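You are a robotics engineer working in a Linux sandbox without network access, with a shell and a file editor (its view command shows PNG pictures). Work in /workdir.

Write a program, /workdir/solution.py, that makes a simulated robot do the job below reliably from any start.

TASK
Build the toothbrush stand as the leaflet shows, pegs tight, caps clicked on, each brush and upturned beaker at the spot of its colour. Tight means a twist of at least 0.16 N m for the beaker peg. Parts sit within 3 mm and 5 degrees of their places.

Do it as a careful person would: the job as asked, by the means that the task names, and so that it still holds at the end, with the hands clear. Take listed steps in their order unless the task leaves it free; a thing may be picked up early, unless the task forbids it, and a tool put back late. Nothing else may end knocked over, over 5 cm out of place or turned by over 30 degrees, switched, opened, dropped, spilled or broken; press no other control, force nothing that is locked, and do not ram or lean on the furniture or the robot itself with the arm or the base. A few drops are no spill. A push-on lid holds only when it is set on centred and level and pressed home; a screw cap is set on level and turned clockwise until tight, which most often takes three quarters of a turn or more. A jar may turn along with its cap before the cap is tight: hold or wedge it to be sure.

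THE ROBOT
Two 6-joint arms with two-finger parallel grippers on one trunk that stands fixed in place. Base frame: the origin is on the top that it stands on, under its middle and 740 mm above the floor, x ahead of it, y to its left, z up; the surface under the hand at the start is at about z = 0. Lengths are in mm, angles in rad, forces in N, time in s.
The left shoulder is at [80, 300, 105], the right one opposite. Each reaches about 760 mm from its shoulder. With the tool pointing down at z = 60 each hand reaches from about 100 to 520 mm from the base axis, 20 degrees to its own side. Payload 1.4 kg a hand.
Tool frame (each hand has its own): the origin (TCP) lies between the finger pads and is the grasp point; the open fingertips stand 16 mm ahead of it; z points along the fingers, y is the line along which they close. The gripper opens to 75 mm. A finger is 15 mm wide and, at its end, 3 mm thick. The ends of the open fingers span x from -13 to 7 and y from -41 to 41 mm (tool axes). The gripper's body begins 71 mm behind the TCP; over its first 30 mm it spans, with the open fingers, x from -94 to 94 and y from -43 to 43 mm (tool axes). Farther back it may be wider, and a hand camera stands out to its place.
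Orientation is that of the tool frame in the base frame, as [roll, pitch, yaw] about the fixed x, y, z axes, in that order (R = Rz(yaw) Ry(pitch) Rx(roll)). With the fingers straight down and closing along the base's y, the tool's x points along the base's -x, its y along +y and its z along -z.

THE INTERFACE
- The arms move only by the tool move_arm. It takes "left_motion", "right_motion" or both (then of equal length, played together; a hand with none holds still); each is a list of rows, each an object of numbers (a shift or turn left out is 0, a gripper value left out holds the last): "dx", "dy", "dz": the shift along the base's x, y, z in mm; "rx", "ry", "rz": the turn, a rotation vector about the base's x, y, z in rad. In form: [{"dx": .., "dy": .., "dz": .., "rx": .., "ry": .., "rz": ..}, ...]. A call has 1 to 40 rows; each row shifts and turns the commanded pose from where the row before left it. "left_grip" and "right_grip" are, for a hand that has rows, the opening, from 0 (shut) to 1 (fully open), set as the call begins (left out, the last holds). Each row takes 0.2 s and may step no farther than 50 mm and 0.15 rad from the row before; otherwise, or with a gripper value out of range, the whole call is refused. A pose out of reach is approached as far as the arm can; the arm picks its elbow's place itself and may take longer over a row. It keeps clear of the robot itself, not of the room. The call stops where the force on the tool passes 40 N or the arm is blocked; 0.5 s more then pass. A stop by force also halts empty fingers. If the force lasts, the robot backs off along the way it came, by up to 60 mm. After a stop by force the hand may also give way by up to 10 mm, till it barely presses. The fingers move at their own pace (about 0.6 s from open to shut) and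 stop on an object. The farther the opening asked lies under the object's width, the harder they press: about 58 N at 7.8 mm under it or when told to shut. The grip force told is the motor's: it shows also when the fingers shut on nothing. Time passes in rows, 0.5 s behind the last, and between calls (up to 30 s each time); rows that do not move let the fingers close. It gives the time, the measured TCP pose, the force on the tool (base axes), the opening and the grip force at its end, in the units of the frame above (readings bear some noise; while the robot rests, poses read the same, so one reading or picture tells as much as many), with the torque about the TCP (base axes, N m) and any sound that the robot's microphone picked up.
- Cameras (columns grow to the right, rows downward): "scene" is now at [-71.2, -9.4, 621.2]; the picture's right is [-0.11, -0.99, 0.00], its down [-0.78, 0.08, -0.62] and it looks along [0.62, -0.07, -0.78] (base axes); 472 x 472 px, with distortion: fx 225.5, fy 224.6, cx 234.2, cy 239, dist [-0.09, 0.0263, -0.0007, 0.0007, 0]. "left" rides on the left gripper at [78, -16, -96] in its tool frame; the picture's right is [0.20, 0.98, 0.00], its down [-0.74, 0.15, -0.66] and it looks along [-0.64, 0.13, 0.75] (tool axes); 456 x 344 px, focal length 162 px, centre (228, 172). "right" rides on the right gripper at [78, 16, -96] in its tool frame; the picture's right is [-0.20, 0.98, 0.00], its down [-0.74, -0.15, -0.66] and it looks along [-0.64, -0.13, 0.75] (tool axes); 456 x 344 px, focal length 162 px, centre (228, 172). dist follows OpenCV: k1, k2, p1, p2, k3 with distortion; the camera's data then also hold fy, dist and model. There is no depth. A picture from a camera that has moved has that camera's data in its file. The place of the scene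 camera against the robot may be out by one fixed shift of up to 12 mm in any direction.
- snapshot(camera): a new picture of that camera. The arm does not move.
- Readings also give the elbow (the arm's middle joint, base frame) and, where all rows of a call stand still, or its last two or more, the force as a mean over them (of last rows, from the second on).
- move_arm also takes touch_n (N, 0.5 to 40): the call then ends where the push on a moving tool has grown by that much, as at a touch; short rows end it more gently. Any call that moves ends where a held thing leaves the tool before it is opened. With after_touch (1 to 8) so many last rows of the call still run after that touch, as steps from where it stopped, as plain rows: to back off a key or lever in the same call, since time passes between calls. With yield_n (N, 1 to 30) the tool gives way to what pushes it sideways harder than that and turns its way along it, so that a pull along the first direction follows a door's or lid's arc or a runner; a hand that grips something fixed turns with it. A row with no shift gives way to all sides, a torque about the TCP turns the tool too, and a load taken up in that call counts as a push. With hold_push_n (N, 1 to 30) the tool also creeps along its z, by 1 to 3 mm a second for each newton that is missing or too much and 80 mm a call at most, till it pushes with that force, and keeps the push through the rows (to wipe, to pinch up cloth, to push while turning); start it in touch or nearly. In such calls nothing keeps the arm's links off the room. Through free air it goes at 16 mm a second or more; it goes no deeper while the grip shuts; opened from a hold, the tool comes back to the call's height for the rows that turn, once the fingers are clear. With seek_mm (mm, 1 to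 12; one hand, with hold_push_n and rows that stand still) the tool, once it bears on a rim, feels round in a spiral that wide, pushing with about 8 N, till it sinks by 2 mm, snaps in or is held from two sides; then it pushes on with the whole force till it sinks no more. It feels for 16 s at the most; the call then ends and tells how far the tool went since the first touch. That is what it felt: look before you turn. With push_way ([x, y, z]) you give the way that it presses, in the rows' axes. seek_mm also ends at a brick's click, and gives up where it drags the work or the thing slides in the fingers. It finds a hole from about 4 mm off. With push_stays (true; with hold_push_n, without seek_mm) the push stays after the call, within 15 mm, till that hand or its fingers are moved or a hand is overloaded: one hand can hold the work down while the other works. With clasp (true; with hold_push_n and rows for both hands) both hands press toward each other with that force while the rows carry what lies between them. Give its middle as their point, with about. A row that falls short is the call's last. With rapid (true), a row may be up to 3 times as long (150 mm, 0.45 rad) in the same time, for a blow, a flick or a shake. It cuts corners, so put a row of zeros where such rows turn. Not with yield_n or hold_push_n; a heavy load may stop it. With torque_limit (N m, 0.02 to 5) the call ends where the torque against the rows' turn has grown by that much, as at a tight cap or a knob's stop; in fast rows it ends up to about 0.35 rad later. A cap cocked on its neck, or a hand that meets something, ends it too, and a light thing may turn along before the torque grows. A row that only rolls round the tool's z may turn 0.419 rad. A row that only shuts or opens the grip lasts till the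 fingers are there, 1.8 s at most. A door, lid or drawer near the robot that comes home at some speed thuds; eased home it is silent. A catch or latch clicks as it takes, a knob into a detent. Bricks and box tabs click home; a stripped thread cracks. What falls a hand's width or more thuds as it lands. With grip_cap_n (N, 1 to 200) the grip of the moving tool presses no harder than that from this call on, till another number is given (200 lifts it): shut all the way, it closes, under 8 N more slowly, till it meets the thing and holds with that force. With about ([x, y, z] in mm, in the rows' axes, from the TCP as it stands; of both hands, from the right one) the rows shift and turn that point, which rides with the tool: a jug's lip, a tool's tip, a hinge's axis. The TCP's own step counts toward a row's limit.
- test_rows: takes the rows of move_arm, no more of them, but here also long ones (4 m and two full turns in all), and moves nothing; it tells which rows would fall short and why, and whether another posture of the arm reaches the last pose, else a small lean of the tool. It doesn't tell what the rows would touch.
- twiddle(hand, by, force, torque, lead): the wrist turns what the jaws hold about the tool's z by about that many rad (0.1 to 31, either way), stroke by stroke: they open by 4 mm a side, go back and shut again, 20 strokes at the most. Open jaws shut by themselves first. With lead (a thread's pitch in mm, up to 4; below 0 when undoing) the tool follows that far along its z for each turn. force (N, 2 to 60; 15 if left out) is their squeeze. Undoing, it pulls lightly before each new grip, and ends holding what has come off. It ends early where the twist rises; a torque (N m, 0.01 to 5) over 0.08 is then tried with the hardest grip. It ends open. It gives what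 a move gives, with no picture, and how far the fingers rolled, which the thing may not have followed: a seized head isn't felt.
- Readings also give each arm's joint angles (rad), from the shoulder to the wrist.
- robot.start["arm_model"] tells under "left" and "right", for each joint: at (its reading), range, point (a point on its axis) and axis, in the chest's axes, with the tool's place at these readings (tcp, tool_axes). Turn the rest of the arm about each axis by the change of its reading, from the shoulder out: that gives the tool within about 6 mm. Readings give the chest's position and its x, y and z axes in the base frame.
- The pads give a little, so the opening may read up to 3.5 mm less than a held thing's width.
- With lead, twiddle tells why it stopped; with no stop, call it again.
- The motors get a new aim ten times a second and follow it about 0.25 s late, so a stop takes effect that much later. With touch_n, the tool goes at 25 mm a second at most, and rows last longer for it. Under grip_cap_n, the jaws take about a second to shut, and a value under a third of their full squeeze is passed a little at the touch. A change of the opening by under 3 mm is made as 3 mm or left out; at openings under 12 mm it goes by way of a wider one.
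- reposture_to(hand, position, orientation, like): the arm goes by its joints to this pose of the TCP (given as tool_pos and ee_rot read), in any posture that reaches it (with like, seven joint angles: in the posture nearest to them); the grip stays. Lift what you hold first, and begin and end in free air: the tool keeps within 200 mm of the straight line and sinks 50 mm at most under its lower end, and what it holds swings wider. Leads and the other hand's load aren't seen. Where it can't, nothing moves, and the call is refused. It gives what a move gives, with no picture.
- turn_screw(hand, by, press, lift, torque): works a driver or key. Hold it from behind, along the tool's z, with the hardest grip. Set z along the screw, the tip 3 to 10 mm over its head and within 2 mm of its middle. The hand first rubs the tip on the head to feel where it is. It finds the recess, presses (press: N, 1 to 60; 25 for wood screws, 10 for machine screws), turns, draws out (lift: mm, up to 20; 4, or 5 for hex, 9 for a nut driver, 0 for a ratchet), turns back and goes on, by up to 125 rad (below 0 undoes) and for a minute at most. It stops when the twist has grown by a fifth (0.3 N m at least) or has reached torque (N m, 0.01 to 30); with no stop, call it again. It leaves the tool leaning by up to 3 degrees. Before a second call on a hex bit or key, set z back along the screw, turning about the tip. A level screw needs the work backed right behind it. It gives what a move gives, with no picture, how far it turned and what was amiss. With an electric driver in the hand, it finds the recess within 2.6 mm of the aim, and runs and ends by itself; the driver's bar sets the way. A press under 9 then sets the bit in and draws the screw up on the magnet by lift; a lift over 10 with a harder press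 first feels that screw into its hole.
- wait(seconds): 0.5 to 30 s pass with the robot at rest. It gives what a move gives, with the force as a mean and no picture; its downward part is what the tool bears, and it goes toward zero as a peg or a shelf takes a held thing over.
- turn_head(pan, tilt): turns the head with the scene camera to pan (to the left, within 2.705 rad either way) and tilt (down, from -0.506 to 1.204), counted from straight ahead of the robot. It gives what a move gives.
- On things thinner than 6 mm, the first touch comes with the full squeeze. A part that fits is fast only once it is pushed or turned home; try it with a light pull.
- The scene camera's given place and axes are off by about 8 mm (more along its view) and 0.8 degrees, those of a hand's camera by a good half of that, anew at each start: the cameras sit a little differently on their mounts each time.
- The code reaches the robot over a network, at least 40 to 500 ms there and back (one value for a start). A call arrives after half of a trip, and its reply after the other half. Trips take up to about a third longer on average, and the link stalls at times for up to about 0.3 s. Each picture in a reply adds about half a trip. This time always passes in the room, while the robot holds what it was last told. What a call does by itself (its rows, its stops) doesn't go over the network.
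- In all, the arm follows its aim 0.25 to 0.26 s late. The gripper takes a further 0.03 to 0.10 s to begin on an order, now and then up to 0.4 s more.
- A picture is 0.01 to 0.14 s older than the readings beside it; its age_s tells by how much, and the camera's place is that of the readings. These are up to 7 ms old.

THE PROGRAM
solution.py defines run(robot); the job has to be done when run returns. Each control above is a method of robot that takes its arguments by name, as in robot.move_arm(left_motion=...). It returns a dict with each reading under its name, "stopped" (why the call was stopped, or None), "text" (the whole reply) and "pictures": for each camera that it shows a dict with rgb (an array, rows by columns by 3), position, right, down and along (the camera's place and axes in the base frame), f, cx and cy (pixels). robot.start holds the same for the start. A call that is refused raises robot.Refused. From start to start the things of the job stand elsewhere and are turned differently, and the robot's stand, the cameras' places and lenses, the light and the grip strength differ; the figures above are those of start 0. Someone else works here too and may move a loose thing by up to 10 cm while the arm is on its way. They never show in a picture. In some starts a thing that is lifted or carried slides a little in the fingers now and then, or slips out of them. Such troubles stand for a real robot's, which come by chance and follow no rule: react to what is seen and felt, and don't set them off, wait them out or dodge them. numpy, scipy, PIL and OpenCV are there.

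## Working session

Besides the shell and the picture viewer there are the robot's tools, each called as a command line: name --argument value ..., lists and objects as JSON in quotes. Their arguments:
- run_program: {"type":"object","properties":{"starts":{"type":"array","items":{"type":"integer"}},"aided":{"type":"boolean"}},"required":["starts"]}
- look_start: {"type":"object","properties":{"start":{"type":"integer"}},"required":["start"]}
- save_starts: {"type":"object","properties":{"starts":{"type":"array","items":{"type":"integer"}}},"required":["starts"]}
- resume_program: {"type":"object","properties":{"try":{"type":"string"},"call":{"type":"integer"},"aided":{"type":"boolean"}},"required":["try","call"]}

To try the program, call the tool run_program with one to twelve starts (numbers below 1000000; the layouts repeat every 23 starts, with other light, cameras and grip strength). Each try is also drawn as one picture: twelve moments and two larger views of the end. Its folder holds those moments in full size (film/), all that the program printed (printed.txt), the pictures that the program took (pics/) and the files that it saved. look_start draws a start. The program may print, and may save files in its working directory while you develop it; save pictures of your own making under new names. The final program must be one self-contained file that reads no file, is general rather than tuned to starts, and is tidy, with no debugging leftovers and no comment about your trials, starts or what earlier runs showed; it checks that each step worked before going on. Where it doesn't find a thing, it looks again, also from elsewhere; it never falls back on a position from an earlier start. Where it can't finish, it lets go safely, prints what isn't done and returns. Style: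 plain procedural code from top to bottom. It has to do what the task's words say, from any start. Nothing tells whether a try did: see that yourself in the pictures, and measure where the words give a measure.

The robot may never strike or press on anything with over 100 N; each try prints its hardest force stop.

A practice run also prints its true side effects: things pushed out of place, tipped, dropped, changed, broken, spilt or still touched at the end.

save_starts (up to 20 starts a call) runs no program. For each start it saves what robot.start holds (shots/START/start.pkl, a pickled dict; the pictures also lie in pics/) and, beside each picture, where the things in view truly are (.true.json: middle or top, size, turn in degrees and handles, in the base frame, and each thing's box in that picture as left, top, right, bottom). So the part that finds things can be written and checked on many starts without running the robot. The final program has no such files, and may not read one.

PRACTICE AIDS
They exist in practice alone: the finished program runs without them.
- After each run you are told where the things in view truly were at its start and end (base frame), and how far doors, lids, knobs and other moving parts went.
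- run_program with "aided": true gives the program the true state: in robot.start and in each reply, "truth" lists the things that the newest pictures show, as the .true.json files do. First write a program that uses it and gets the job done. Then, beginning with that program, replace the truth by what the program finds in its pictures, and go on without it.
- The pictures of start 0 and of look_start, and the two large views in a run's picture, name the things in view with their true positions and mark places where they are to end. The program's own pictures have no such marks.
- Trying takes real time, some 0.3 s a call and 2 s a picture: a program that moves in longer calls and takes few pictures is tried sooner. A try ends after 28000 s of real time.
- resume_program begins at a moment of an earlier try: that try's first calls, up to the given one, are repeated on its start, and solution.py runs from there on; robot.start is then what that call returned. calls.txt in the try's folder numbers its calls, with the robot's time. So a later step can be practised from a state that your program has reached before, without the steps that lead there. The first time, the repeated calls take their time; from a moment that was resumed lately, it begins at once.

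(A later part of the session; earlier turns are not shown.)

View /workdir/v/st.png

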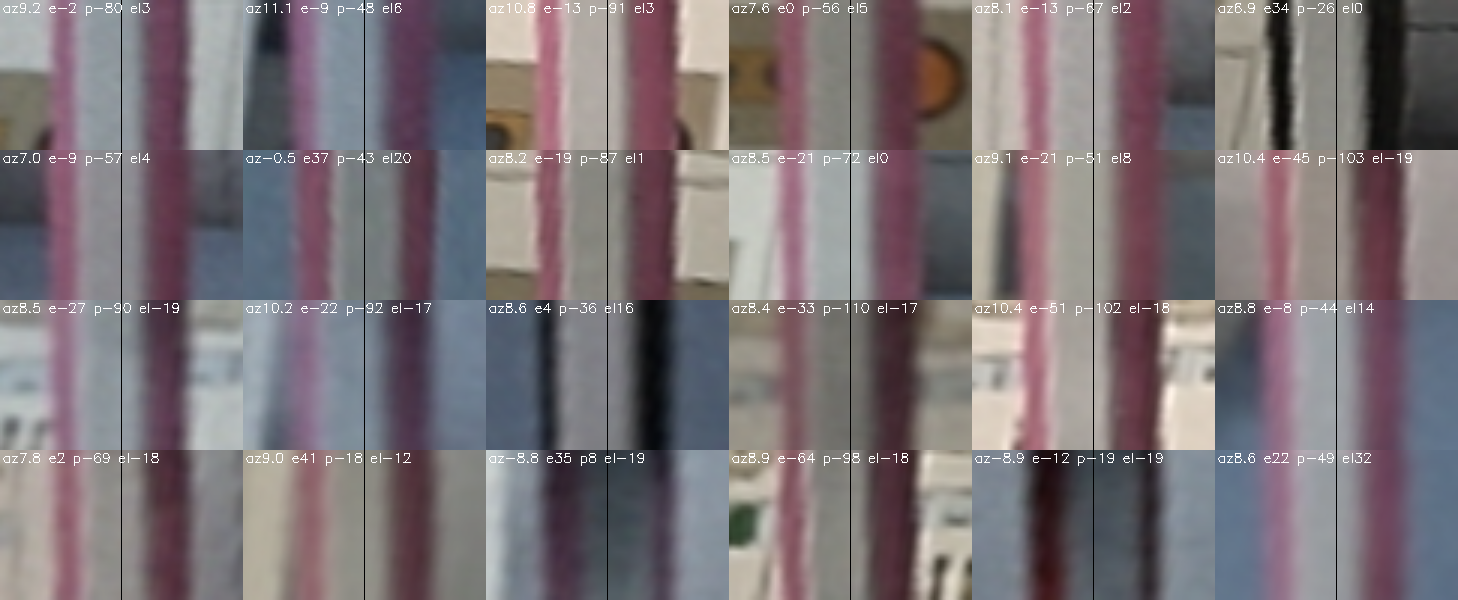

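```bash
cd /workdir/dev; export OMP_NUM_THREADS=1; cat > t55.py <<'EOF'
from t48 import *
import glob,json
S.BRUSH[-1]=S.faint(S.box(-.29,-5.95,97.4,118.6,5.55,.7,'mark'))
for run in sorted(glob.glob('/workdir/runs/034_*'))[int(sys.argv[1])::2][:3]:
    s=int(run[-3:]);j=json.load(open('/workdir/shots/%d/pics/000_scene.true.json'%s));L={}
    for f in sorted(glob.glob(run+'/st_*.pkl')):
        if int(f[-8:-4])<380: continue
        v,first=restore(f)
        if not v.arm: continue
        sc=S.stage(v)
        for t in S.named('brush'):
            if t.pose is None or not t.handled: continue
            pose=S.expected(t,v)[0];y,sd=yaw_of(v,sc,t,pose)
            if y is None or sd>100: continue
            if not t.holder: y+=1e3*S.untwist(S.inv(S.named('foot')[0].pose)@t.pose)[5]
            L.setdefault(t.paint,[]).append('%s%.0f/%.0f'%('o' if t.holder is v.arm else 'h' if t.holder else 's',y,sd/10))
    for p in L:
        y=[t['yaw'] for t in j['things'] if t['name']==p.replace('dark','black')+' toothbrush'][0]
        print(s,p,y,' '.join(L[p]))
EOF
(python t55.py 0 > ../v/o1.txt & python t55.py 1 > ../v/o2.txt; wait); cat ../v/o1.txt ../v/o2.txt
```

```text
110 yellow -96.0 o-73/4 o-91/3 o-52/4 o-40/4 o-47/4 o65/6 o-24/5 o5/5 o-5/4 o50/5 s-84/10 s-30/5 s8/6 s29/6 s31/7 s53/7 s55/8 s64/7 s-15/6 s-78/9 s-65/5 s-67/8 s-73/5 s-69/8 s-107/6 s-68/9 s-104/6 s-95/8 s-108/7 s-115/8 s-121/7 s-104/8 s-117/6 s-61/9 s-41/6 s1/7 s-69/8 s-12/7 s-21/7 s-38/8 s-70/4 s-118/5 s-106/5 s-107/5 s-105/5 s-31/6
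110 red -90.0 o28/5 o27/5 o35/5 o32/5 o-9/5 o45/5 o65/6 s-55/10 s-23/4 s-18/9 s54/6 s1/8 s70/6 s-17/8 s54/7 s-16/8 s60/7 s4/8 s66/7 s-3/8 s75/7 s-0/8 s72/7 s-19/8 s22/6 h58/8 h67/8 s48/7 s36/9 s14/10 s11/6 s25/6 s25/6 s-4/6 s-17/7 s30/5
110 dark -90.0 o39/4 o23/4 o53/4 o35/4 o8/4 o27/5 o10/6 o4/5 s21/4 s-52/8 s-25/8 s-24/7 s-49/7 s-6/6 s20/7 s8/7 s25/6 s6/6 s7/6 s20/7 s22/7 s41/7 s38/7 s43/7 s-25/6 s-66/9
110 pink -90.0 o122/5 o40/5 o42/5 o34/5 o-6/5 o50/6 o41/7 o50/6 s-51/4
112 red -90.0 o26/4 o25/4 o21/4 o16/4 o19/4 o24/4 o21/4 s28/4 s-46/9 s-10/10 s-24/7 s-23/9 s-26/7 s-20/9 s-46/7 s-22/9 s-51/8 s-10/9 s-53/8 s-11/9 s-13/7 s32/7 s-17/9 s12/7 s-6/9 s78/7 s-20/9 s79/8 s-19/9 s78/8 s-21/9 s21/7 s0/7 s-46/8 s-10/8 s20/7 s-49/8 s-14/8 s-2/6 s-6/9
112 yellow -75.0 o64/4 o33/4 o3/4 o-5/4 o-22/4 o2/4 o-28/5 o-17/5 s-33/5 s-52/6 s-62/6 s-42/6 s-30/6 s-40/6 s-33/6 s10/4 s-16/4 s-31/5 s-16/4 s-43/5 s-37/5 s-24/4 s-37/8
112 dark -90.0 o39/4 o22/4 o36/4 o21/4 o35/4 o1/4 s-16/5 s63/10 s27/6 s24/7 s40/7 s56/7 s49/8 s54/8 s59/7 s19/6 s49/6
112 pink -90.0 o27/4 o28/4 o23/4 o16/4 o-0/4 o43/5 o18/4 o19/5 o84/5 s27/4 s-15/7
114 dark -135.0 s59/7 s-43/6 s-37/8 s-246/9 s-183/8 s-223/9 s-228/10 s-191/9 s-185/9
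114 red -135.0 s54/10
114 yellow -135.0 o105/6 o12/6 o49/6 s9/5 s-102/8 s-23/10
114 pink -135.0 s369/8 s137/8
111 red -90.0 o7/4 o9/4 o-14/4 o21/4 o24/5 o51/5 s-33/5 s-9/9 s-30/9 s2/6 s-43/9 s-8/6 s-50/9 s-19/6 s-40/9 s-21/6 s-40/9 s-25/6 s-44/9 s-23/6 s-30/9 s-12/6 s-15/9 s28/6 s21/6 s5/7 s25/6 s1/7 s55/7 s9/7 s56/7 s5/7 s58/7 s-8/7 s51/7 s-1/7 s31/7 s7/7 s28/7 s-24/8 s-10/8 s-14/9 s-11/8 s-8/9 s-21/8 s21/9 s-9/8 s-12/9 s3/8 s-10/8 s40/8
111 yellow -90.0 o66/3 o73/3 o72/3 o36/4 o3/4 o29/4 o-15/4 o31/4 o7/4 o40/4 s-47/5 s-61/8 s-38/5 s-65/8 s-99/6 s-30/8 s-85/6 s-35/8 s-92/7 s-61/8 s-90/7 s-37/8 s-88/6 s-43/8 s-101/6 s-65/9 s-53/9 s-118/7 s-56/9 s-118/8 s-64/9 s-120/8 s-59/9 s-133/8 s-53/9 s-76/7 s4/6
111 dark -90.0 o6/4 o33/4 o21/4 o22/5 o41/5 o5/5 o40/5 s4/4 s34/5 s40/5 s57/5 s81/5 s55/5 s61/4 s3/5
111 pink -90.0 o246/4 o-37/4 o102/4 s-20/3 s-33/4 s68/3 o58/3 o10/4 o14/4 o32/4 o-10/5 o-99/7 o-21/6 s-41/10 s-45/5 s-23/5
113 red -90.0 o54/5 o10/5 o37/5 o47/5 o30/5 o46/5 o45/5 o27/5 s-15/4 s-16/9 s4/6 s2/10 s-61/7 s-10/9 s-68/7 s-17/9 s-72/7 s-34/9 s-78/7 s-3/10 s-28/7 s-2/6 s-19/7 s21/7 s-85/8 s24/7 s49/7 s-34/7 s19/6 s-33/7 s-14/7 s-12/6 s-4/7 s-15/6 s-56/7 s-32/9 s-21/7 s-43/9 s-17/7 s-30/9 s-20/6 s-19/7 s-34/8 s-41/9 s-64/9 s-70/10 s-23/8 s3/7 s-44/8 s-31/9 s-79/10 s-37/9 s-19/9 s-5/9 s-46/9 s-39/8 s-38/10
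113 yellow -108.0 o-12/4 o34/4 o14/4 o16/4 o4/5 o20/4 o-14/5 s-31/5 s-48/5 s-42/5 s-71/6 s-74/6 s-67/6 s-64/6 s-26/5 s-16/4 s-27/4 s-44/4 s-41/4 s-39/4 s-31/8 s-70/5 s-67/5 s-60/5 s-63/5 s-57/5 s27/8 s-70/6 s-76/7 s-113/8 s-87/8 s-54/7 s-53/6 s-78/7 s-91/7 s-104/8 s-109/8 s-118/8 s-99/8 s-117/8 s-88/7 s41/8 s-173/10
113 dark -90.0 o17/4 o51/4 o28/4 o26/4 o28/4 o-14/5 o-11/5 s10/5 s25/6 s5/6 s13/7 s11/7 s44/7 s17/6 s13/6 s23/7 s18/7 s50/7 s21/6 s47/5 s58/5 s49/4 s67/5 s26/4 s-54/4 s67/5 s77/5 s56/4 s69/5 s66/5 s79/5 s71/5 s26/4 s23/9 s-17/7
113 pink -90.0 o69/5 o61/5 o43/5 o10/5 o19/5 o97/7 s56/4 s-61/9 s20/4 s89/5 o-4/5 o68/5 s-37/3 s-33/9 s-58/4 s-370/8 o-34/5 s-29/5 s17/4 s-15/4 s-206/7 o-107/7 s10/4 s9/8 s-50/8
115 red -90.0 o-24/4 o-10/4 o-41/4 o56/6 o44/5 o25/5 o21/5 s-4/10 s16/9 s1/9 s-42/9 s-4/9 s-53/10 s-7/9 s-25/9 s6/9 s6/9 s9/7 s7/7 s-8/7 s6/7 s60/7 s15/7 s-4/7 s67/8 s-6/7 s21/8 s-11/7 s68/8 s-17/7 s36/7 s-25/9 s-36/9 s25/6 s-42/9 s-21/7 s-35/9 s-37/7 s-51/9 s20/7 s-46/9 s-42/7 s-46/9 s-13/7 s-22/9 s-9/7 s-13/9 s32/6 s-24/9 s-14/7 s-24/9 s-28/9 s-14/9 s-35/8 s-41/10
115 yellow -90.0 o120/6 o81/6 o65/6 o7/7 o18/7 o14/7 s-15/10 s-62/8 s-6/5 s27/8 s-33/5 s41/8 s-46/6 s17/8 s-24/6 s28/8 s-58/7 s26/8 s-48/7 s23/8 s-77/7 s-4/8 s-60/6 s-61/10 s-42/10 s-68/5 s-37/10 s-73/5 s-40/10 s-87/5 s-52/10 s-76/5 s-70/10 s-70/5 s-67/5 s-29/10 s-68/5 s-51/10 s-74/6 s-99/7 s-122/8 s-131/8 s-55/6 s-174/6
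115 dark -90.0 o5/4 o-24/4 o-17/4 o25/4 o56/4 o10/4 o27/5 o26/4 s52/4 s45/6 s13/7 s63/7 s54/7 s52/8 s75/8 s53/7 s63/8 s-15/6 s1/6 s51/6 s81/6 s73/5 s91/5 s69/5 s-26/7 s41/7
115 pink -90.0 o39/4 o11/4 o21/4 o15/5 o-35/4 o32/6 o131/6 o117/6 o80/5 o-43/5 s-74/4 s27/7 s10/3 s57/3 o48/4 o101/4 s-10/4 s-48/6
```

```bash
cd /workdir; for s in 110 111 112 113 114 115 116 117 118 119 120 121; do echo "$s $(grep -E "^placed beaker" runs/034_start$s/log.txt | sed -E 's/placed beaker (.)[a-z]* \[ *([^ ]+) +([^ ]+) .*\] ([0-9.]+) .*t=([0-9]+)/\1(\2,\3)\5/' | tr '\n' ' ')"; done; grep -E "centre|seen" runs/034_start118/log.txt | head -24;  grep -c "" runs/034_start118/log.txt
```

```text
110 o(-0.,0.1)1378 g(0.1,-0.2)1459 g(-0.1,-0.7)1999 o(-0.1,0.2)1999 
111 g(0.6,-0.1)838 o(0.2,0.1)904 g(0.7,-0.)1281 o(0.2,0.5)1281 
112 g(0.1,0.)920 o(-1.5,2.5)994 o(0.7,0.9)1014 g(-0.3,-0.4)1364 o(0.3,1.4)1364 
113 g(-0.9,-0.2)1015 o(0.5,-0.1)1079 g(-0.7,-0.5)1593 o(0.3,-0.2)1593 
114 o(2.7,0.9)994 o(2.7,1.1)1018 g(0.3,-0.8)1104 o(0.3,-0.6)1152 g(-0.1,-0.8)1634 o(-0.5,-1.2)1634 g(0.2,-0.7)1740 o(-0.2,-1.3)1740 g(0.2,-0.6)1772 o(-0.3,-1.2)1772 
115 o(0.7,0.8)930 g(-0.2,0.4)989 g(0.8,-0.3)1402 o(1.2,0.8)1402 
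116 g(-0.2,-0.2)916 o(0.3,0.6)969 g(0.,-0.2)1432 o(2.1,-0.2)1432 o(2.6,0.1)1434 o(0.1,-1.1)1467 g(0.,-0.5)1492 o(0.2,-1.)1492 
117 g(1.,-0.6)1058 o(-0.4,0.2)1127 g(0.4,-0.7)1473 o(0.4,0.7)1473 
118 g(0.9,-0.)841 o(-1.2,0.1)900 g(1.2,-0.2)1404 o(-2.1,0.6)1404 o(-1.9,0.5)1408 
119 g(1.,0.1)1031 o(-0.3,0.2)1098 g(2.,-0.1)1447 o(1.4,-0.1)1447 g(2.,-0.1)1506 o(1.4,-0.4)1506 
120 g(-0.6,-0.6)1304 o(-1.6,0.9)1374 g(-0.3,-1.)1726 o(0.6,0.4)1726 
121 g(-1.1,1.2)1253 o(0.,0.8)1312 g(-0.2,0.6)1666 o(0.4,1.3)1666 
    centre [0.7 0.1 0. ] [ 0.2  0.5  0.2 -0.9 -6.5  3. ] [3. 3. 7.] t=836
          seen [ 0.5 -0.3  0. ] [ 0.4  0.7  0.6  1.5 -3.2 -1.9] [3. 3. 7.] t=836
    centre [-0.6 -1.3  0. ] [ 1.4 -0.5  1.   1.2 -1.1 -0.6] [ 1. -1.  6.] t=891
          seen [-1.1 -1.7  0. ] [ 1.9 -1.   0.6  1.3 -2.3 -1.4] [ 1. -1.  6.] t=891
    centre [-0.3  0.2  0. ] [ 0.1 -0.8  0.7 -5.6 -3.2 -0.3] [ 2. -0.  7.] t=894
          seen [-0.7 -0.   0. ] [ 0.3 -1.4  0.4 -7.5 -2.6  1.9] [ 2. -0.  7.] t=894
    centre [ 0.4  1.4 -0. ] [-1.5 -0.8 -2.1  0.4 11.1  1.3] [0. 1. 1.] t=970
          seen [ 0.6  1.5 -0. ] [-1.6 -0.6 -1.8 -0.6 11.3 -8.8] [0. 1. 1.] t=970
    centre [ 2.7 -1.  -0. ] [ 1.   1.7 -2.8 12.2 -4.3  0.9] [-0.  3.  3.] t=974
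          seen [ 3.3 -1.  -0. ] [ 1.   2.3 -2.6 15.5 -5.1 -2.6] [-0.  3.  3.] t=974
    centre [-0.8  0.8 -0. ] [-0.9 -2.  -1.4  6.4  7.  -2.8] [1. 1. 2.] t=977
          seen [-0.7  1.  -0. ] [-1.1 -1.9 -1.4  4.8  7.  -4.7] [1. 1. 2.] t=977
    centre [-0.4 -0.1 -0. ] [ 0.1 -1.5 -2.7  4.3  3.  -0.9] [-1.  2.  2.] t=981
          seen [ 0.2 -0.2 -0. ] [ 0.2 -0.9 -2.6  6.4  3.4 -4.3] [-1.  2.  2.] t=981
    centre [ 1.8  0.3 -0. ] [-0.4  0.7 -1.9  2.1  6.4 -7.8] [0. 1. 2.] t=1049
          seen [ 1.9  0.3 -0. ] [ -0.4   0.7  -1.8   3.4   6.4 -19.5] [0. 1. 2.] t=1049
    centre [ 0.7 -0.2 -0. ] [ 0.2 -0.4 -2.1  1.3  1.  -5.4] [ 1. -1.  3.] t=1053
          seen [ 1. -0. -0.] [ -0.   -0.2  -1.8   3.6   1.1 -30.4] [ 1. -1.  3.] t=1053
    centre [ 0.5 -0.5 -0. ] [ 0.5 -0.7 -2.6  2.  -1.1 -7.2] [ 2. -1.  3.] t=1113
          seen [ 0.6 -0.1 -0. ] [ 0.1 -0.6 -1.9  1.9  1.4  9.5] [ 2. -1.  3.] t=1113
    centre [-0.9  2.2 -0. ] [-2.3 -2.1 -1.9  2.3  7.8  0.3] [1. 1. 2.] t=1172
          seen [ 0.6  2.5 -0. ] [-2.5 -0.6 -1.8  3.   7.7  2.6] [1. 1. 2.] t=1172
    centre [ 0.3  0.1 -0. ] [-0.1 -0.9 -1.7  2.7  3.  -3.1] [ 1. -0.  2.] t=1176
          seen [ 0.5  0.3 -0. ] [-0.4 -0.6 -1.9  3.5  3.1 -2.4] [ 1. -0.  2.] t=1176
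619
```

```bash
cd /workdir/dev; export OMP_NUM_THREADS=1; cat ed.py; cp -r ../src ../v/src_bak10; python - <<'EOF'
from ed import sub
sub('e_vision','''    """Points on the outline and the creases of a solid: each with a neighbour along the edge and one on the face."""''',
'''    """Points on the outline and the creases of a solid: each with a neighbour along the edge and one on the face.

    Where a box shows a face nearly edge on, the outline cannot be told from the crease next to it and is left out.
    """''')
sub('e_vision','''    faces = np.where(front[edges[k, 3]], edges[k, 3], edges[k, 2])
    return np.c_[points, points + 0.01 * unit(ends - starts)[k], points + 0.01 * unit(solid.middles[faces] - points),
                 crease[k]]
''','''    along, inward = unit(ends - starts)[k], solid.middles[np.where(front[edges[k, 3]], edges[k, 3], edges[k, 2])] - points
    widths = 2 * view.focal[0] * np.abs((unit(np.cross(points - eye, along)) * inward).sum(1)) / norm(points - eye, axis=1)
    distinct = crease[k] | (widths > 4) | (solid.role != "body" or len(solid.corners) > 8)
    return np.c_[points, points + 0.01 * along, points + 0.01 * unit(inward), crease[k]][distinct]
''')
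sub('e_vision','''            trust = found / noise ** 2 / (1 + (misses / noise / scale) ** 2)
''','''            trust = found / noise ** 2 / (1 + (misses / noise / scale) ** 2) / (1 + found.sum() / ALIKE_POINTS)
''')
sub('b_parts','''TIGHT, THREAD''','''ALIKE_POINTS = 120  # points on an outline share their errors, so that more than this many tell little more
TIGHT, THREAD''')
sub('e_vision','0.7 + 4 * abs(across[Y])','1.2 + 4 * across[Y] ** 4')
sub('b_parts','box(-0.22, -5.95','box(-0.26, -5.95')
sub('f_find','''    return doubt_of(thing.pose, 4, 0.5 * (not thing.engaged), 0.02, 0.08 * (thing.kind.symmetry < 24 or abs(thing.pose[2, 2]) < 0.9), thing.points.mean(0))
''','''    if thing.name == "foot":
        return doubt_of(thing.pose, 4, 0, 0, 0.08)
    angular = thing.kind.symmetry < 24 or abs(thing.pose[2, 2]) < 0.9
    return doubt_of(thing.pose, 4, 0.5 * (not thing.engaged), 0.02, 0.08 * angular, thing.points.mean(0))
''')
sub('f_find','0.15 if thing.handled and thing.name == "brush" else 0.01','0.25 if thing.name == "brush" else 0.01')
sub('d_filter','frame.pose, frame.support = pose, support','frame.pose, frame.presumed, frame.support = pose, pose, support')
sub('k_steps','''    pose = twist(untwist(inv(tool_now(arm)) @ thing.pose @ move.grasp) * [1, 0, 1, 0, 1, 0]) @ inv(move.grasp)
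    spin = np.sqrt(world.covariance[thing.slot, thing.slot][5, 5]) * (thing.name in FIXTURES)
    believe(thing, pose, with_spin(adjoint(inv(pose)) * [0.8, 0.4, 0.8, 0.008, 0.008, 0.008], spin))
''','''    believe(thing, *seat_in_hand(move))
''')
sub('k_steps','''def pick(move):
''','''def seat_in_hand(move):
    """Where the closing fingers have left a thing, in the tool's frame, and the root of its covariance.

    They do not square a round handle. A slight turn seen in one is more likely a flaw of the pictures than true.
    """
    thing, to_tool = move.thing, inv(tool_now(move.arm))
    pose = twist(untwist(to_tool @ thing.pose @ move.grasp) * [1, 0, 1, 0, 1, 0]) @ inv(move.grasp)
    spin = np.sqrt(world.covariance[thing.slot, thing.slot][5, 5]) * (thing.name in FIXTURES)
    if thing.name == "brush":
        seen = untwist(inv(thing.presumed) @ thing.pose)[5]
        pose = pose @ turn(Z, untwist(inv(pose) @ to_tool @ thing.pose)[5] - seen * np.exp(-(seen / 0.12) ** 2))
        spin /= 2
    return pose, with_spin(adjoint(inv(pose)) * [0.8, 0.4, 0.8, 0.008, 0.008, 0.008], spin)


def pick(move):
''')
sub('k_steps','[joint.spiral * np.sqrt(attempt), 0, 0]','[joint.spiral * (1 + move.retries / 2) * np.sqrt(attempt), 0, 0]')
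sub('k_steps','''    """Whether a thing, as last seen, sits upright at its place on the foot, to within some mm and rad.

    A brush that stands straight is kept near enough by its holes.
    """''','''    """Whether a thing, as last seen, sits upright at its place on the foot, to within some mm and rad."""''')
sub('k_steps','''    if thing.name == "brush" and lean < 0.02:
        sideways = max(sideways, 3)
''','')
sub('k_steps','''    """Opens a place again if a second look bears out that the thing sits badly. A loose part may need only setting right."""
    limits = (2.1, 0.11) if thing.joint.deep and thing.tries < 4 else (4.5, 1.0)
''','''    """Opens a place again if a second look bears out that the thing sits badly. A loose part may need only setting right.

    A brush is kept near enough by its holes but is free to turn; a beaker has more play on its peg than is allowed.
    """
    limits = {"brush": (4, 0.11), "beaker": (1.7, 1)}.get(thing.name if thing.tries < 4 else None, (4.5, 1))
''')
sub('k_steps','''    elif not (look(arm, thing)[0] or look_closely(thing)):
''','''    elif not (look(arm, thing)[0] and thing.name != "beaker" or look_closely(thing)):
''')
EOF
python t42.py 034_start110 181 183 190; python st.py 034_start110 181 183 190; python st.py 034_start121 174 176 180 182 2>&1 | tail -5
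```

```text
def sub(f,a,b):
    f='/workdir/src/'+f.removesuffix('.py')+'.py' if '/' not in f else f
    s=open(f).read(); assert s.count(a)==1,(f,s.count(a),a); open(f,'w').write(s.replace(a,b))
181 foot vs expected [ 1.5  0.5 -0.8 11.4 -0.2 -0.5] sd [0.2 0.3 0.3 8.9 2.7 1.8] q0.99
    prior sd [0.9 1.1 0.7 3.3 3.5 3.3]
    bridge vs foot [-0.2  0.1 -0.  12.7  0.9  0.4] vs expected [ -1.1   0.4  -0.9 -23.7  -0.9  -0.1] q0.98
    post vs foot [ -1.4  -0.4   1.4  -8.5 -11.6   0.5] vs expected [-0.1 -0.2  0.6 10.2  3.5  0.2] q1.00
    dish vs foot [ -1.1   3.2   3.1  -7.9  29.8 -72.1] vs expected [ -0.5  -3.9   1.7   1.2 -30.5 -71.1] q0.61
183 foot vs expected [  0.   -1.2  -0.3 -47.4   6.2  -3.8] sd [0.2 0.2 0.3 7.3 2.4 1.8] q0.99
    prior sd [0.6 0.6 0.4 3.6 2.5 2.1]
    bridge vs foot [ 0.2  0.2 -0.6 19.3 -0.8  0.3] vs expected [-0.7 -0.2 -0.7  9.8  2.9 -2.2] q0.93
    post vs foot [ -0.1   0.3   0.8   4.5 -21.2   4.1] vs expected [  0.7  -0.3  -0.   13.2 -42.3   1.1] q0.90
    post vs foot [  1.5   2.   -0.   37.8 -24.9  13.1] vs expected [  1.7   1.3  -0.   -9.8 -16.9  -0.9] q0.92
    dish vs foot [-0.3  0.2  1.  27.5 -0.5  1.4] vs expected [ 0.1 -0.2  0.  24.6 -6.1 -1.2] q0.98
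190 foot vs expected [  0.3  -1.8  -0.7 -53.1   4.8  -2.3] sd [0.2 0.2 0.3 7.5 2.6 1.8] q0.98
    prior sd [0.8 0.8 0.5 3.4 2.6 2.3]
    bridge vs foot [-0.4 -0.  -0.2 14.6  1.   1.4] vs expected [-0.1  0.3 -0.4 15.3  2.  -0.1] q0.94
    post vs foot [  0.1   0.1   2.1   2.9 -34.1   1.4] vs expected [  1.3   0.2   1.   27.6 -49.6   0.1] q0.91
    post vs foot [  0.    0.7   0.7  55.9 -23.5  14. ] vs expected [  0.5  -0.6   0.3   3.2 -16.8   0.3] q0.95
    dish vs foot [-0.   0.1  0.6 17.  -1.2  0.2] vs expected [-0.5  0.6 -0.8 40.6 -3.6 -0.9] q1.00
  look left foot9/2 leaf10/1 brid9/1 hold9/1 post9/1 dish9/0 beak9/0 cap10/1 cap10/0
  look left foot9/1 leaf10/0 brid9/1 hold9/0 post!7/1 post8/0 dish9/1 beak9/0 cap10/0 cap10/0
  look left foot8/1 leaf10/1 brid9/1 hold9/0 post8/2 post8/0 dish9/1 beak9/0 cap10/0 cap8/0
            ~~~~~~~^^^^^^^^^^^^^^^^^^^^^^^^^^^^^^^^^^^^^^^^^^^^^^^^^^^^^
  File "/workdir/dev/st.py", line 6, in restore
    st,(cam,pic),first=pickle.load(open(f,'rb'))
                                   ~~~~^^^^^^^^
FileNotFoundError: [Errno 2] No such file or directory: '/workdir/runs/034_start121/st_0180.pkl'
```

```bash
cd /workdir/dev; python - <<'EOF'
from ed import sub
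sub('k_steps','''    elif not (look(arm, thing)[0] and thing.name != "beaker" or look_closely(thing)):
''','''    elif not see_again(arm, thing):
''')
sub('k_steps','''def finish(move):
''','''def see_again(arm, thing):
    """Whether a thing just let go shows where it should be. A beaker is always viewed from elsewhere too."""
    seen = look(arm, thing)[0]
    if not seen or thing.name == "beaker":
        return look_closely(thing) or seen
    return seen


def finish(move):
''')
EOF
cd ..; grep -H -E "slipped|^moved" runs/0[23]*/log.txt | sed 's/runs.//; s/.log.txt//' | tail -50; grep -h -E "^      #" runs/034*/log.txt | sed -E 's/#[0-9]+//; s/[0-9.-]+/N/g' | sort | uniq -c | sort -rn | head -20
```

```text
026_start2:Setback: the peg slipped out of the fingers
028_start9:Setback: the peg slipped out of the fingers
029_start60:Setback: the bridge slipped out of the fingers
029_start60:Setback: the bridge slipped out of the fingers
032_start105:Setback: the peg slipped out of the fingers
034_start119:Setback: the bridge slipped out of the fingers
     32        move_arm None ["left hand out of reach, approached as far as the arm can: row N (row N: the arm would meet the robot's body; short by N mm and N rad)"]
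     24        move_arm None ['heard: snap']
     14        move_arm None ["right hand out of reach, approached as far as the arm can: row N (row N: the arm would meet the robot's body; short by N mm and N rad)"]
      1        move_arm stopped in row N (right hand): the held thing left the tool; the commanded pose is now the measured one ['stopped in row N (right hand): the held thing left the tool; the commanded pose is now the measured one']
      1        move_arm stopped in row N (left hand): the held thing left the tool; the commanded pose is now the measured one ['stopped in row N (left hand): the held thing left the tool; the commanded pose is now the measured one']
```

```bash
cd /workdir; grep -H "left the tool" runs/0[23]*/log.txt | sed 's/runs.//; s/.log.txt//' | cut -c1-110; grep -B12 -A25 "slipped" runs/034_start119/log.txt | cut -c1-170; f=$(grep -l "left the tool" runs/034*/log.txt | grep -v 119); echo $f; grep -B10 -A16 "left the tool" $f | cut -c1-170;  grep -h "^moved\|elsewhere\|not where" runs/03*/log.txt | head -20
```

```text
026_start2:      #201 move_arm stopped in row 27 (left hand): the held thing left the tool; the commanded pose
026_start4:      #382 move_arm stopped in row 19 (right hand): the held thing left the tool; the commanded pos
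028_start9:      #304 move_arm stopped in row 7 (left hand): the held thing left the tool; the commanded pose 
028_start9:      #360 move_arm stopped in row 16 (left hand): the held thing left the tool; the commanded pose
029_start60:      #128 move_arm stopped in row 7 (right hand): the held thing left the tool; the commanded pos
029_start60:      #139 move_arm stopped in row 6 (right hand): the held thing left the tool; the commanded pos
032_start105:      #260 move_arm stopped in row 29 (right hand): the held thing left the tool; the commanded p
034_start117:      #295 move_arm stopped in row 16 (left hand): the held thing left the tool; the commanded po
034_start119:      #145 move_arm stopped in row 5 (right hand): the held thing left the tool; the commanded po
    home [-0.   0.6  0.1  3.5 -0.4  1.2] [ 1. -2.  2.] t=231
#135  look left foot10/0 leaf10/0 rack8/2 brid9/1 post9/0 dish9/0 beak8/1
placed post wood [ 0.2  0.1 -0.5] 0.003 yaw -1.58 q 0.98 t=236
== checkpoint 135 t=236 cpu=27
#136  look scene foot8/0 leaf9/1 rack9/0 brid9/0 post7/0 brus7/0 brus!5/1 brus8/0 brus10/0 dish9/0 beak9/0 beak10/1 peg7/0 cap10/0
move bridge wood right tilt -15 cost 15.7 [450. -50.   0.] t=236
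#140    shifted bridge [-0.5  -0.25  2.12 -0.01  0.   -0.  ]
  look right rack10/1 brid9/2 beak10/2 beak9/1
#142  look right brid9/1 beak10/2 beak8/2
    reach [ 0.4 -0.3 -0.4]
    gap 33.4 51.5
      #145 move_arm stopped in row 5 (right hand): the held thing left the tool; the commanded pose is now the measured one ['stopped in row 5 (right hand): the held thin
Setback: the bridge slipped out of the fingers
== checkpoint 146 t=259 cpu=29
#147  look scene foot8/0 leaf9/1 rack9/0 brid8/1 hold10/0 post8/0 post8/0 brus6/0 brus!5/1 brus10/0 brus10/0 dish9/0 beak10/1 peg8/1 peg8/0 cap10/0
  explore ['bridge'] []
#150  look left foot8/1 rack9/1 brid8/1 post9/0 post9/0 brus10/0 brus!1/0 brus9/1 dish9/0 beak9/0 beak9/1
move bridge wood right tilt -30 cost 16.3 [ 120. -530.    0.] t=271
#154  look right foot9/2 leaf10/0 rack6/1 brid9/1 beak9/1
#156  look right foot9/1 rack8/0 brid9/1 beak9/0
    reach [-1.  -0.5  3.3]
    reach [-2.2 -1.1  2.9]
    reach [-0.7 -0.2  1.8]
    gap 33.5 50.3
#164  look right foot9/0 rack6/1 brid9/2 beak9/1
    held [-0.172  0.372  1.161  0.003  0.002  0.014] 33.5
#167    shifted bridge [ 0.5  -0.51 -6.33 -0.   -0.08  0.  ]
  look right brid9/0
    held [ 0.47   0.27   2.168  0.008 -0.078  0.011] 33.4
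    down [-1.  -2.6  0.6  6.  -6.9  7. ] [-0.  2.  6.] t=322
#173  look right brid10/1
== checkpoint 173 t=326 cpu=35
#174  look scene foot8/0 leaf9/1 rack9/0 brid10/1 hold9/0 post7/0 post7/0 brus7/0 brus!5/0 brus9/0 brus10/0 dish9/0 beak9/1 beak10/1 peg9/1 peg7/0 cap10/0
move bridge wood right tilt 0 cost 6.7 [263. -58. 101.] t=326
#177  look right brid9/1
#179  look right brid9/1
    reach [ 1.3  0.3 -0.7]
    gap 33.1 51.1
runs/034_start117/log.txt
    turn 1.89 twist 0.07 gap 34.8 [-0.7  0.3 -0.1] [-2.  4.  2.] t=529
    turn 3.92 twist 0.09 gap 34.8 [-0.2  0.6 -0.3] [ 2. -2.  5.] t=533
    turn 1.89 twist 0.08 gap 34.3 [-0.4  0.  -0.7] [-3.  3.  2.] t=549
    turn 3.92 twist 0.09 gap 34.5 [-0.5  0.2 -1.1] [ 0. -2.  5.] t=553
    turn 1.89 twist 0.10 gap 34.5 [ 0.2 -0.7  0.2] [-4.  4.  2.] t=568
    turn 3.92 twist 0.06 gap 34.5 [-0.9  0.3 -0.3] [ 1. -3.  5.] t=573
    turn 1.89 twist 0.09 gap 34.8 [ 0.  -0.3 -0.8] [-3.  4.  2.] t=588
    turn 3.92 twist 0.07 gap 34.8 [-0.7  0.1 -1.3] [ 1. -3.  4.] t=592
    turn 1.89 twist 0.12 gap 34.5 [-0.1 -0.1 -0.4] [-3.  3.  2.] t=607
    turn 3.92 twist 0.15 gap 34.5 [-0.5 -0.  -0.7] [ 1. -2.  5.] t=612
      #295 move_arm stopped in row 16 (left hand): the held thing left the tool; the commanded pose is now the measured one ['stopped in row 16 (left hand): the held thin
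    turn 1.89 twist -0.03 gap 12.3 [ 20.1 -11.1   0.6] [ 0.  0. -1.] t=626
    turn -0.23 twist 0.69 gap 34.5 [-0.4  1.8  0.6] [-2.  1. 14.] t=635
== checkpoint 302 t=640 cpu=70
#303  look scene foot7/0 leaf9/1 rack10/0 brid8/0 hold!2/0 brus6/0 brus7/0 brus9/0 brus8/1 dish9/0 beak9/0 beak9/0 peg7/0 peg8/0 cap10/0
move peg white left tilt 90 cost 21.7 [137. 126.  14.] t=640
#306  look left hold10/0 peg9/0
#308  look left hold10/0 peg9/0
    reach [0.4 1.1 1.1]
    gap 10.6 52.4
#312  look left hold10/0 peg10/0
    held [ 0.486  0.01   0.284  0.     0.006 -0.004] 10.6
#315  look left peg9/0
    held [ 0.551 -0.036  0.122  0.     0.006 -0.003] 10.6
    down [ -1.4  -1.9   0.6   4.8   0.7 -12.5] [-1.  0.  9.] t=683
#321  look left peg8/2
== checkpoint 321 t=688 cpu=87
Setback: the brush lies elsewhere than thought
Setback: the peg lies elsewhere than thought
Setback: the dish lies elsewhere than thought
Setback: the peg is not where it was
Setback: the bridge lies elsewhere than thought
Setback: the dish lies elsewhere than thought
Setback: the dish lies elsewhere than thought
Setback: the cap lies elsewhere than thought
Setback: the peg lies elsewhere than thought
```

```bash
cd /workdir; for r in 026_start2 028_start9 032_start105; do echo "=== $r"; grep -B9 -A14 "peg slipped" runs/$r/log.txt | cut -c1-150; tail -2 runs/$r/log.txt | cut -c1-150; done; cat src/g_plan.py
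```

```text
=== 026_start2
move peg white left tilt -45 cost 15.1 [240. 280.   0.] t=368
#194    shifted peg [-0.01 -1.42 -0.74 -0.   -0.01  0.01]
  look left foot8/1 leaf9/0 hold7/0 peg9/1 peg9/0
#196  look left foot8/1 leaf9/0 hold7/0 peg8/1 peg9/0
    reach [0.9 0.5 0.6]
    gap 10.9 52.6
#200  look left foot10/1 leaf9/0 hold8/0 peg6/1
    held [ 1.076  0.285  0.351 -0.01   0.003 -0.008] 10.9
      #201 move_arm stopped in row 27 (left hand): the held thing left the tool; the commanded pose is now the measured one ['stopped in row 27 (left 
Setback: the peg slipped out of the fingers
== checkpoint 202 t=396 cpu=48
#203  look scene foot9/0 leaf9/1 rack9/0 hold8/0 brus8/0 brus7/0 brus8/0 brus8/0 brid9/0 dish10/0 beak10/0 beak10/0 peg8/0 peg9/0 cap10/0 cap10/0
move peg white left tilt 75 cost 21.2 [309. 204.  14.] t=396
#205  look left foot9/0 leaf10/0 hold9/1 peg9/1 peg10/1
#207  look left hold9/1 peg9/1 peg!8/0
    reach [ 0.7 -1.1  1. ]
    gap 10.6 52.6
#211  look left hold9/1 peg9/2 peg9/0
    held [-0.061 -0.154 -0.3    0.001  0.011  0.001] 10.9
#213  look left foot10/1 hold9/1 peg9/1 peg7/1
    held [ 0.008 -0.103 -0.52   0.002  0.013 -0.   ] 10.9
    lower [-1.9  0.3  1.2 -7.1 -3.5  1.6] [-2.  1.  6.] t=432
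#219  look left foot!8/1 hold9/1 peg9/1 peg8/0
== checkpoint 219 t=437 cpu=57
ABORT
END t=1536 cpu=114
=== 028_start9
#293  look left foot8/2 leaf10/0 peg8/2
#295  look left foot8/1 leaf10/0 hold9/0 peg8/0
    reach [ 1.6  0.1 -4.3]
    reach [ 0.8  0.9 -2.8]
    reach [ 0.8  0.9 -0.4]
    gap 34.4 60.2
#303  look left foot7/1 leaf9/0 hold10/1 peg8/2
    held [ 1.282  0.027 -0.955 -0.017  0.004 -0.   ] 34.4
      #304 move_arm stopped in row 7 (left hand): the held thing left the tool; the commanded pose is now the measured one ['stopped in row 7 (left ha
Setback: the peg slipped out of the fingers
== checkpoint 305 t=615 cpu=90
#306  look scene foot8/1 leaf10/0 rack8/0 hold10/0 brus8/0 brus7/0 brus8/1 brus7/0 brid8/1 beak8/1 beak9/0 peg6/1 cap9/0
move peg white left tilt 0 cost 8.3 [ 88. 101.  22.] t=615
#308  look left foot10/1 leaf10/0 hold9/1 peg!8/0 peg8/1
#310  look left foot9/1 leaf10/0 hold6/0 post10/0 peg9/0 peg8/0
    reach [ 3.6 -0.3 -2.3]
    reach [ 0.7 -0.5 -4.2]
    reach [ 0.8 -0.4  1.1]
    gap 34.6 59.9
#318  look left foot9/1 leaf10/0 hold7/0 peg8/0 peg7/1
    held [ 0.457 -0.086  0.902  0.012 -0.004 -0.001] 34.6
#320  look left foot9/1 leaf10/1 rack8/0 post10/0 brus10/1 brus8/0 brid8/1 beak10/3 peg9/0 cap8/2
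    held [ 0.406 -0.025  1.004  0.013 -0.004 -0.   ] 34.6
#322  look left foot10/1 leaf10/1 post9/0 brus!7/0 brid8/1 beak9/2 peg9/0 cap9/1
ABORT
END t=1601 cpu=262
=== 032_start105
#249  look scene foot8/0 leaf9/1 rack9/0 hold7/0 post10/0 brus9/0 brus10/0 brus9/0 brus9/1 brid8/1 dish9/0 beak10/0 beak9/1 peg7/2 peg7/0 cap10/0 cap9
move peg white right tilt 0 cost 8.3 [ 261. -198.   20.] t=489
#253  look right foot9/0 leaf10/0 post9/0 brid10/1 dish9/0 peg7/2 cap9/1
#255  look right foot9/0 leaf10/0 post10/0 brid10/1 dish9/0 peg8/1 cap9/1
    reach [ 0.3 -0.4 -1.2]
    gap 34.5 54.9
#259  look right foot9/0 leaf9/0 post9/0 brid10/1 dish9/0 peg6/1 cap8/1
    held [ 0.94  -0.141 -0.589  0.002 -0.003  0.   ] 34.5
      #260 move_arm stopped in row 29 (right hand): the held thing left the tool; the commanded pose is now the measured one ['stopped in row 29 (righ
Setback: the peg slipped out of the fingers
== checkpoint 261 t=527 cpu=67
#262  look scene foot9/0 leaf8/1 rack8/0 hold9/0 post9/0 post8/0 brus8/0 brid8/0 dish10/0 beak9/1 beak10/0 peg8/0 cap10/0 cap10/0
#264  look right foot9/1 rack9/2 post7/0 brus9/1 brus!8/0 brus9/0 dish10/0 beak9/0 beak9/0 peg7/3
#265  look scene foot9/0 leaf9/1 rack9/0 hold9/0 post9/0 post!6/0 brus9/0 brus9/1 brus9/1 brid8/0 dish10/0 beak9/0 beak10/1 peg7/5 peg7/0 cap10/0 cap1
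move peg white right tilt 0 cost 11.2 [ 261. -198.   20.] t=534
#268    shifted peg [-1.68  0.49  1.37 -0.01 -0.01 -0.  ]
  look right foot9/2 leaf9/0 rack9/1 brus10/0 brus8/0 brus8/0 brid9/1 beak9/0 beak9/0 peg8/2 cap10/0
#270  look right foot10/1 leaf10/0 rack8/0 post10/0 brus10/0 brus8/0 brid8/0 beak9/0 beak9/0 peg9/1 cap7/2
    reach [ 0.6  0.4 -0.6]
    gap 34.1 54.7
#274  look right foot9/0 leaf10/0 brus10/0 brus8/0 brid8/1 beak9/1 beak8/0 peg9/0 cap9/1
    held [ 0.64  -0.01  -1.2   -0.004  0.002  0.001] 34.1
#276  look right foot9/1 leaf10/0 rack6/1 brus10/0 brus9/1 brid8/2 beak10/0 beak8/1 peg7/0 cap8/2
    held [ 0.614 -0.089 -1.151 -0.005  0.003  0.   ] 34.1
The stand is built.
END t=1473 cpu=176


# ---------------------------------------------------------------- keeping clear

LEVERS = np.array([400, 400, 350, 230, 170, 110])
SIGHT = 40.0
PADDING = {"pedestal": 20, "mast": 5}
NOTHING = np.zeros((0, 4))


def other_arm(arm):
    return next(other for other in world.arms if other is not arm)


def distances(points, thing):
    """How far points are at least from a thing."""
    local = (points - thing.pose[:3, 3]) @ thing.pose[:3, :3]
    return np.min([(local @ solid.normals.T - solid.offsets).max(1) for solid in thing.solids if solid.role != "mark"], 0)


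def obstacles():
    """The things that stand about, and the room over a fixture whose parts have not all been seen yet."""
    things = [thing for thing in world.things + world.fixed if thing.pose is not None and not thing.holder]
    for name, (holder, holes, depth) in FIXTURES.items():
        fixture = named(holder)[0]
        if fixture.pose is not None and any(thing.pose is None and not thing.handled for thing in named(name)):
            height = depth + KINDS[name].points[:, 2].max()
            things.append(Bag(name="room", pose=fixture.pose, solids=[box(0, 0, 0, height, 2 * holes[-1] + 30, 40)]))
    return things


def load_of(arm):
    """Small balls along the edges of the held thing."""
    return np.pad(carry(arm.held.pose, arm.held.points), ((0, 0), (0, 1)), constant_values=2) if arm.held else NOTHING


def clearance(arm, joints, gap, load=NOTHING, ignoring=None, beside=None):
    """The least distance of the arm and its load from everything else, up to SIGHT.

    Large parts count as padded, and the wrist has to stay ahead of the shoulder's axis. The fingers may graze the table
    to take a thin thing. The other arm is taken to be at rest, unless its joints are given as beside.
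    """
    joints, other = np.asarray(joints), other_arm(arm)
    centres, radii = robot_balls(arm, joints, np.r_[hand_balls(arm, gap), load])
    radii[:len(LINK_BALLS + HAND_BALLS + CAMERA_BALLS)] += 4
    points, sizes = centres.reshape(-1, 3), np.tile(radii, len(joints))
    beyond_wrist = np.tile(np.arange(len(radii)) >= len(LINK_BALLS), len(joints))
    floor = 130 * any(thing.pose is None for thing in world.things) - 3 * bool(ignoring and ignoring.name in FIXTURES)
    room = np.minimum(points[:, 2] - sizes - floor * beyond_wrist, SIGHT)
    for thing in obstacles():
        if thing is ignoring:
            continue
        corners = carry(thing.pose, np.concatenate([solid.corners for solid in thing.solids]))
        near = np.flatnonzero(points[:, 2] - sizes < corners[:, 2].max() + SIGHT)
        for axis in (X, Y):
            near = near[np.abs(points[near, axis] - (corners[:, axis].max() + corners[:, axis].min()) / 2)
                        < np.ptp(corners[:, axis]) / 2 + sizes[near] + SIGHT]
        if thing is arm.pedestal:
            near = near[beyond_wrist[near]]
        padding = PADDING.get(thing.name, 0) * (sizes[near] > 10)
        room[near] = np.minimum(room[near], distances(points[near], thing) - sizes[near] - padding)
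    far_centres, far_radii = robot_balls(other, other.rest if beside is None else beside,
                                         np.r_[hand_balls(other, FULL_GAP), load_of(other)])
    near = np.flatnonzero(((points > far_centres.min(0) - 150) & (points < far_centres.max(0) + 150)).all(1))
    if len(near):
        room[near] = np.minimum(room[near], (cdist(points[near], far_centres) - far_radii).min(1) - sizes[near] - 10)
    room, hand = room.reshape(len(joints), -1), slice(len(LINK_BALLS), None)
    for k in range(5):
        room[:, hand] = np.minimum(room[:, hand], norm(centres[:, hand] - centres[:, k:k + 1], axis=2) - radii[hand] - radii[k])
    outreach = np.sin(np.cumsum(joints[:, 1:4], 1) - [0, CRANK, 0]) @ [UPPER_ARM, FOREARM, WRIST]
    return np.minimum(room.min(1), outreach - 30)


def travel(one, other):
    return norm((one - other) * LEVERS, axis=-1)


def route(arm, goal, gap):
    """Joint waypoints from where the arm is to the goal, or None: the shortest clear way through random postures."""
    ends, load, beside = np.array([arm.joints, goal]), load_of(arm), other_arm(arm).joints
    at_ends = clearance(arm, ends, gap, load, beside=beside)

    def clear(joints):
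        needed = np.minimum(margin, (at_ends - 1.5 + 0.2 * np.maximum(travel(joints[:, None], ends) - 10, 0)).min(1))
        return clearance(arm, joints, gap, load, beside=beside) >= needed

    def passable(one, other):
        return clear(np.linspace(one, other, 5 + int(travel(one, other) / 14))).all()

    for count, spread, margin in ((0, 0, 20), (200, 0.3, 20), (500, 0.6, 20), (700, 0.6, 12), (900, 1.0, 12), (900, 0.6, 7)):
        nodes = ends[0] + np.clip(RANDOM.uniform(-0.3, 1.3, (count, 1)), 0, 1) * (ends[1] - ends[0])
        strays = RANDOM.normal(size=(count, 6)) * [0.7, 0.7, 0.7, 1, 1, 1.5] - [0, 0.5, 0.3, 0, 0, 0]
        nodes = np.clip(nodes + RANDOM.uniform(0.1, 1, (count, 1)) * spread * strays, LOWEST, HIGHEST)
        nodes = np.r_[ends, nodes[clear(nodes)]] if count else ends
        costs, checked = travel(nodes[:, None], nodes) ** 2 + 1000, set()
        for _ in range(80):
            before = dijkstra(costs, indices=1, return_predecessors=True)[1]
            if before[0] < 0:
                break
            way = [0]
            while way[-1] != 1:
                way.append(before[way[-1]])
            blocked = [(a, b) for a, b in set(zip(way, way[1:])) - checked if not passable(nodes[a], nodes[b])]
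            checked.update(zip(way, way[1:]))
            for a, b in blocked:
                costs[a, b] = costs[b, a] = 0
            if not blocked:
                kept = [0]
                while kept[-1] < len(way) - 1:
                    kept.append(next(k for k in range(len(way) - 1, 0, -1)
                                     if k == kept[-1] + 1 or passable(nodes[way[kept[-1]]], nodes[way[k]])))
                return nodes[way][kept]
    return None
```

```bash
cd /workdir/dev; export OMP_NUM_THREADS=1; sed -n 1,12p fakebot.py | cut -c1-200; (timeout 560 python fakebot.py 3 > ../v/o1.txt 2>&1 & timeout 560 python fakebot.py 9 > ../v/o2.txt 2>&1; wait); grep -v "^ \|^#" ../v/o1.txt | tail -22 | cut -c1-150; grep -v "^ \|^#" ../v/o2.txt | tail -8 | cut -c1-150
```

```text
"""offline stand-in: python fakebot.py start [seed] [trouble]; runs /workdir/solution.py"""
from fake import *
import os,runpy
from scipy.spatial.transform import Rotation as Rot
inv=np.linalg.inv
COL=dict(table=(0,0,0),cream=(.42,.03,.4),white=(.31,.01,.5),paper=(.34,.0,.35),dark=(.2,0,-1.2),wood=(.82,.08,-.05),green=(.18,.38,-.3),orange=(1.4,.08,-.1),yellow=(1.5,.5,0),pink=(.5,-.33,.1),red=(1
def rgb(p):
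    a,g,l=np.array(COL[p])+[-.42,0,4.65];m=l-g/3
    return np.exp([m+a/2,m+g,m-a/2])-4
class Refused(Exception): pass
class Fake:
    Refused=Refused
move peg white left tilt 60 cost 14.7 [150. -20.   0.] t=357
move peg white right tilt 0 cost 8.3 [ 255. -205.   20.] t=388
move beaker orange right tilt 0 cost 7.4 [ 256. -205.   33.] t=448
placed beaker orange [-0.1  0.1  0.1] 0.001 yaw -0.53 q 0.82 t=494
move beaker green right tilt -30 cost 7.4 [258.  86.  33.] t=501
placed beaker green [-0. -0.  0.] 0.001 yaw 0.79 q 0.93 t=550
move brush red right tilt 75 cost 11.0 [257.  -6.  18.] t=550
placed brush red [0.1 0.1 0.1] 0.002 yaw -0.03 q 0.99 t=631
move brush yellow right tilt 68 cost 9.4 [257. -42.  18.] t=637
placed brush yellow [0.2 0.1 0. ] 0.002 yaw -0.09 q 0.97 t=717
move brush dark right tilt 30 cost 7.8 [ 256. -114.   18.] t=723
placed brush dark [ 0.2 -0.  -0. ] 0.003 yaw -0.01 q 0.94 t=777
move brush pink right tilt 68 cost 9.6 [257. -78.  18.] t=782
placed brush pink [ 0.2  0.1 -0.3] 0.002 yaw -0.01 q 0.99 t=860
placed beaker green [0.  0.1 0. ] 0.002 yaw 0.81 q 1.00 t=889
placed beaker orange [ 0.2 -0.  -0. ] 0.009 yaw -0.61 q 0.83 t=889
placed brush red [ 0.  -0.1  0.4] 0.001 yaw -0.00 q 1.00 t=889
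placed brush yellow [ 0.   0.  -0.2] 0.002 yaw -0.10 q 0.91 t=889
placed brush pink [ 0.  -0.2 -0.4] 0.002 yaw -0.01 q 0.84 t=889
placed brush dark [0.1 0.1 0.2] 0.001 yaw -0.03 q 0.96 t=889
The stand is built.
END t=894 cpu=188
placed beaker green [ 0.  0. -0.] 0.001 yaw 2.89 q 1.00 t=1107
placed beaker orange [ 0.1 -0.   0. ] 0.004 yaw 3.10 q 0.95 t=1107
placed brush red [-0.1  0.2 -0.1] 0.003 yaw -0.09 q 0.95 t=1107
placed brush yellow [ 0.7 -1.  -0.1] 0.006 yaw -0.02 q 0.97 t=1107
placed brush pink [ 0.2 -0.2 -0.9] 0.001 yaw 0.01 q 1.00 t=1107
placed brush dark [ 1.  -0.9 -0.5] 0.003 yaw -0.03 q 0.84 t=1107
The stand is built.
END t=1115 cpu=248
```

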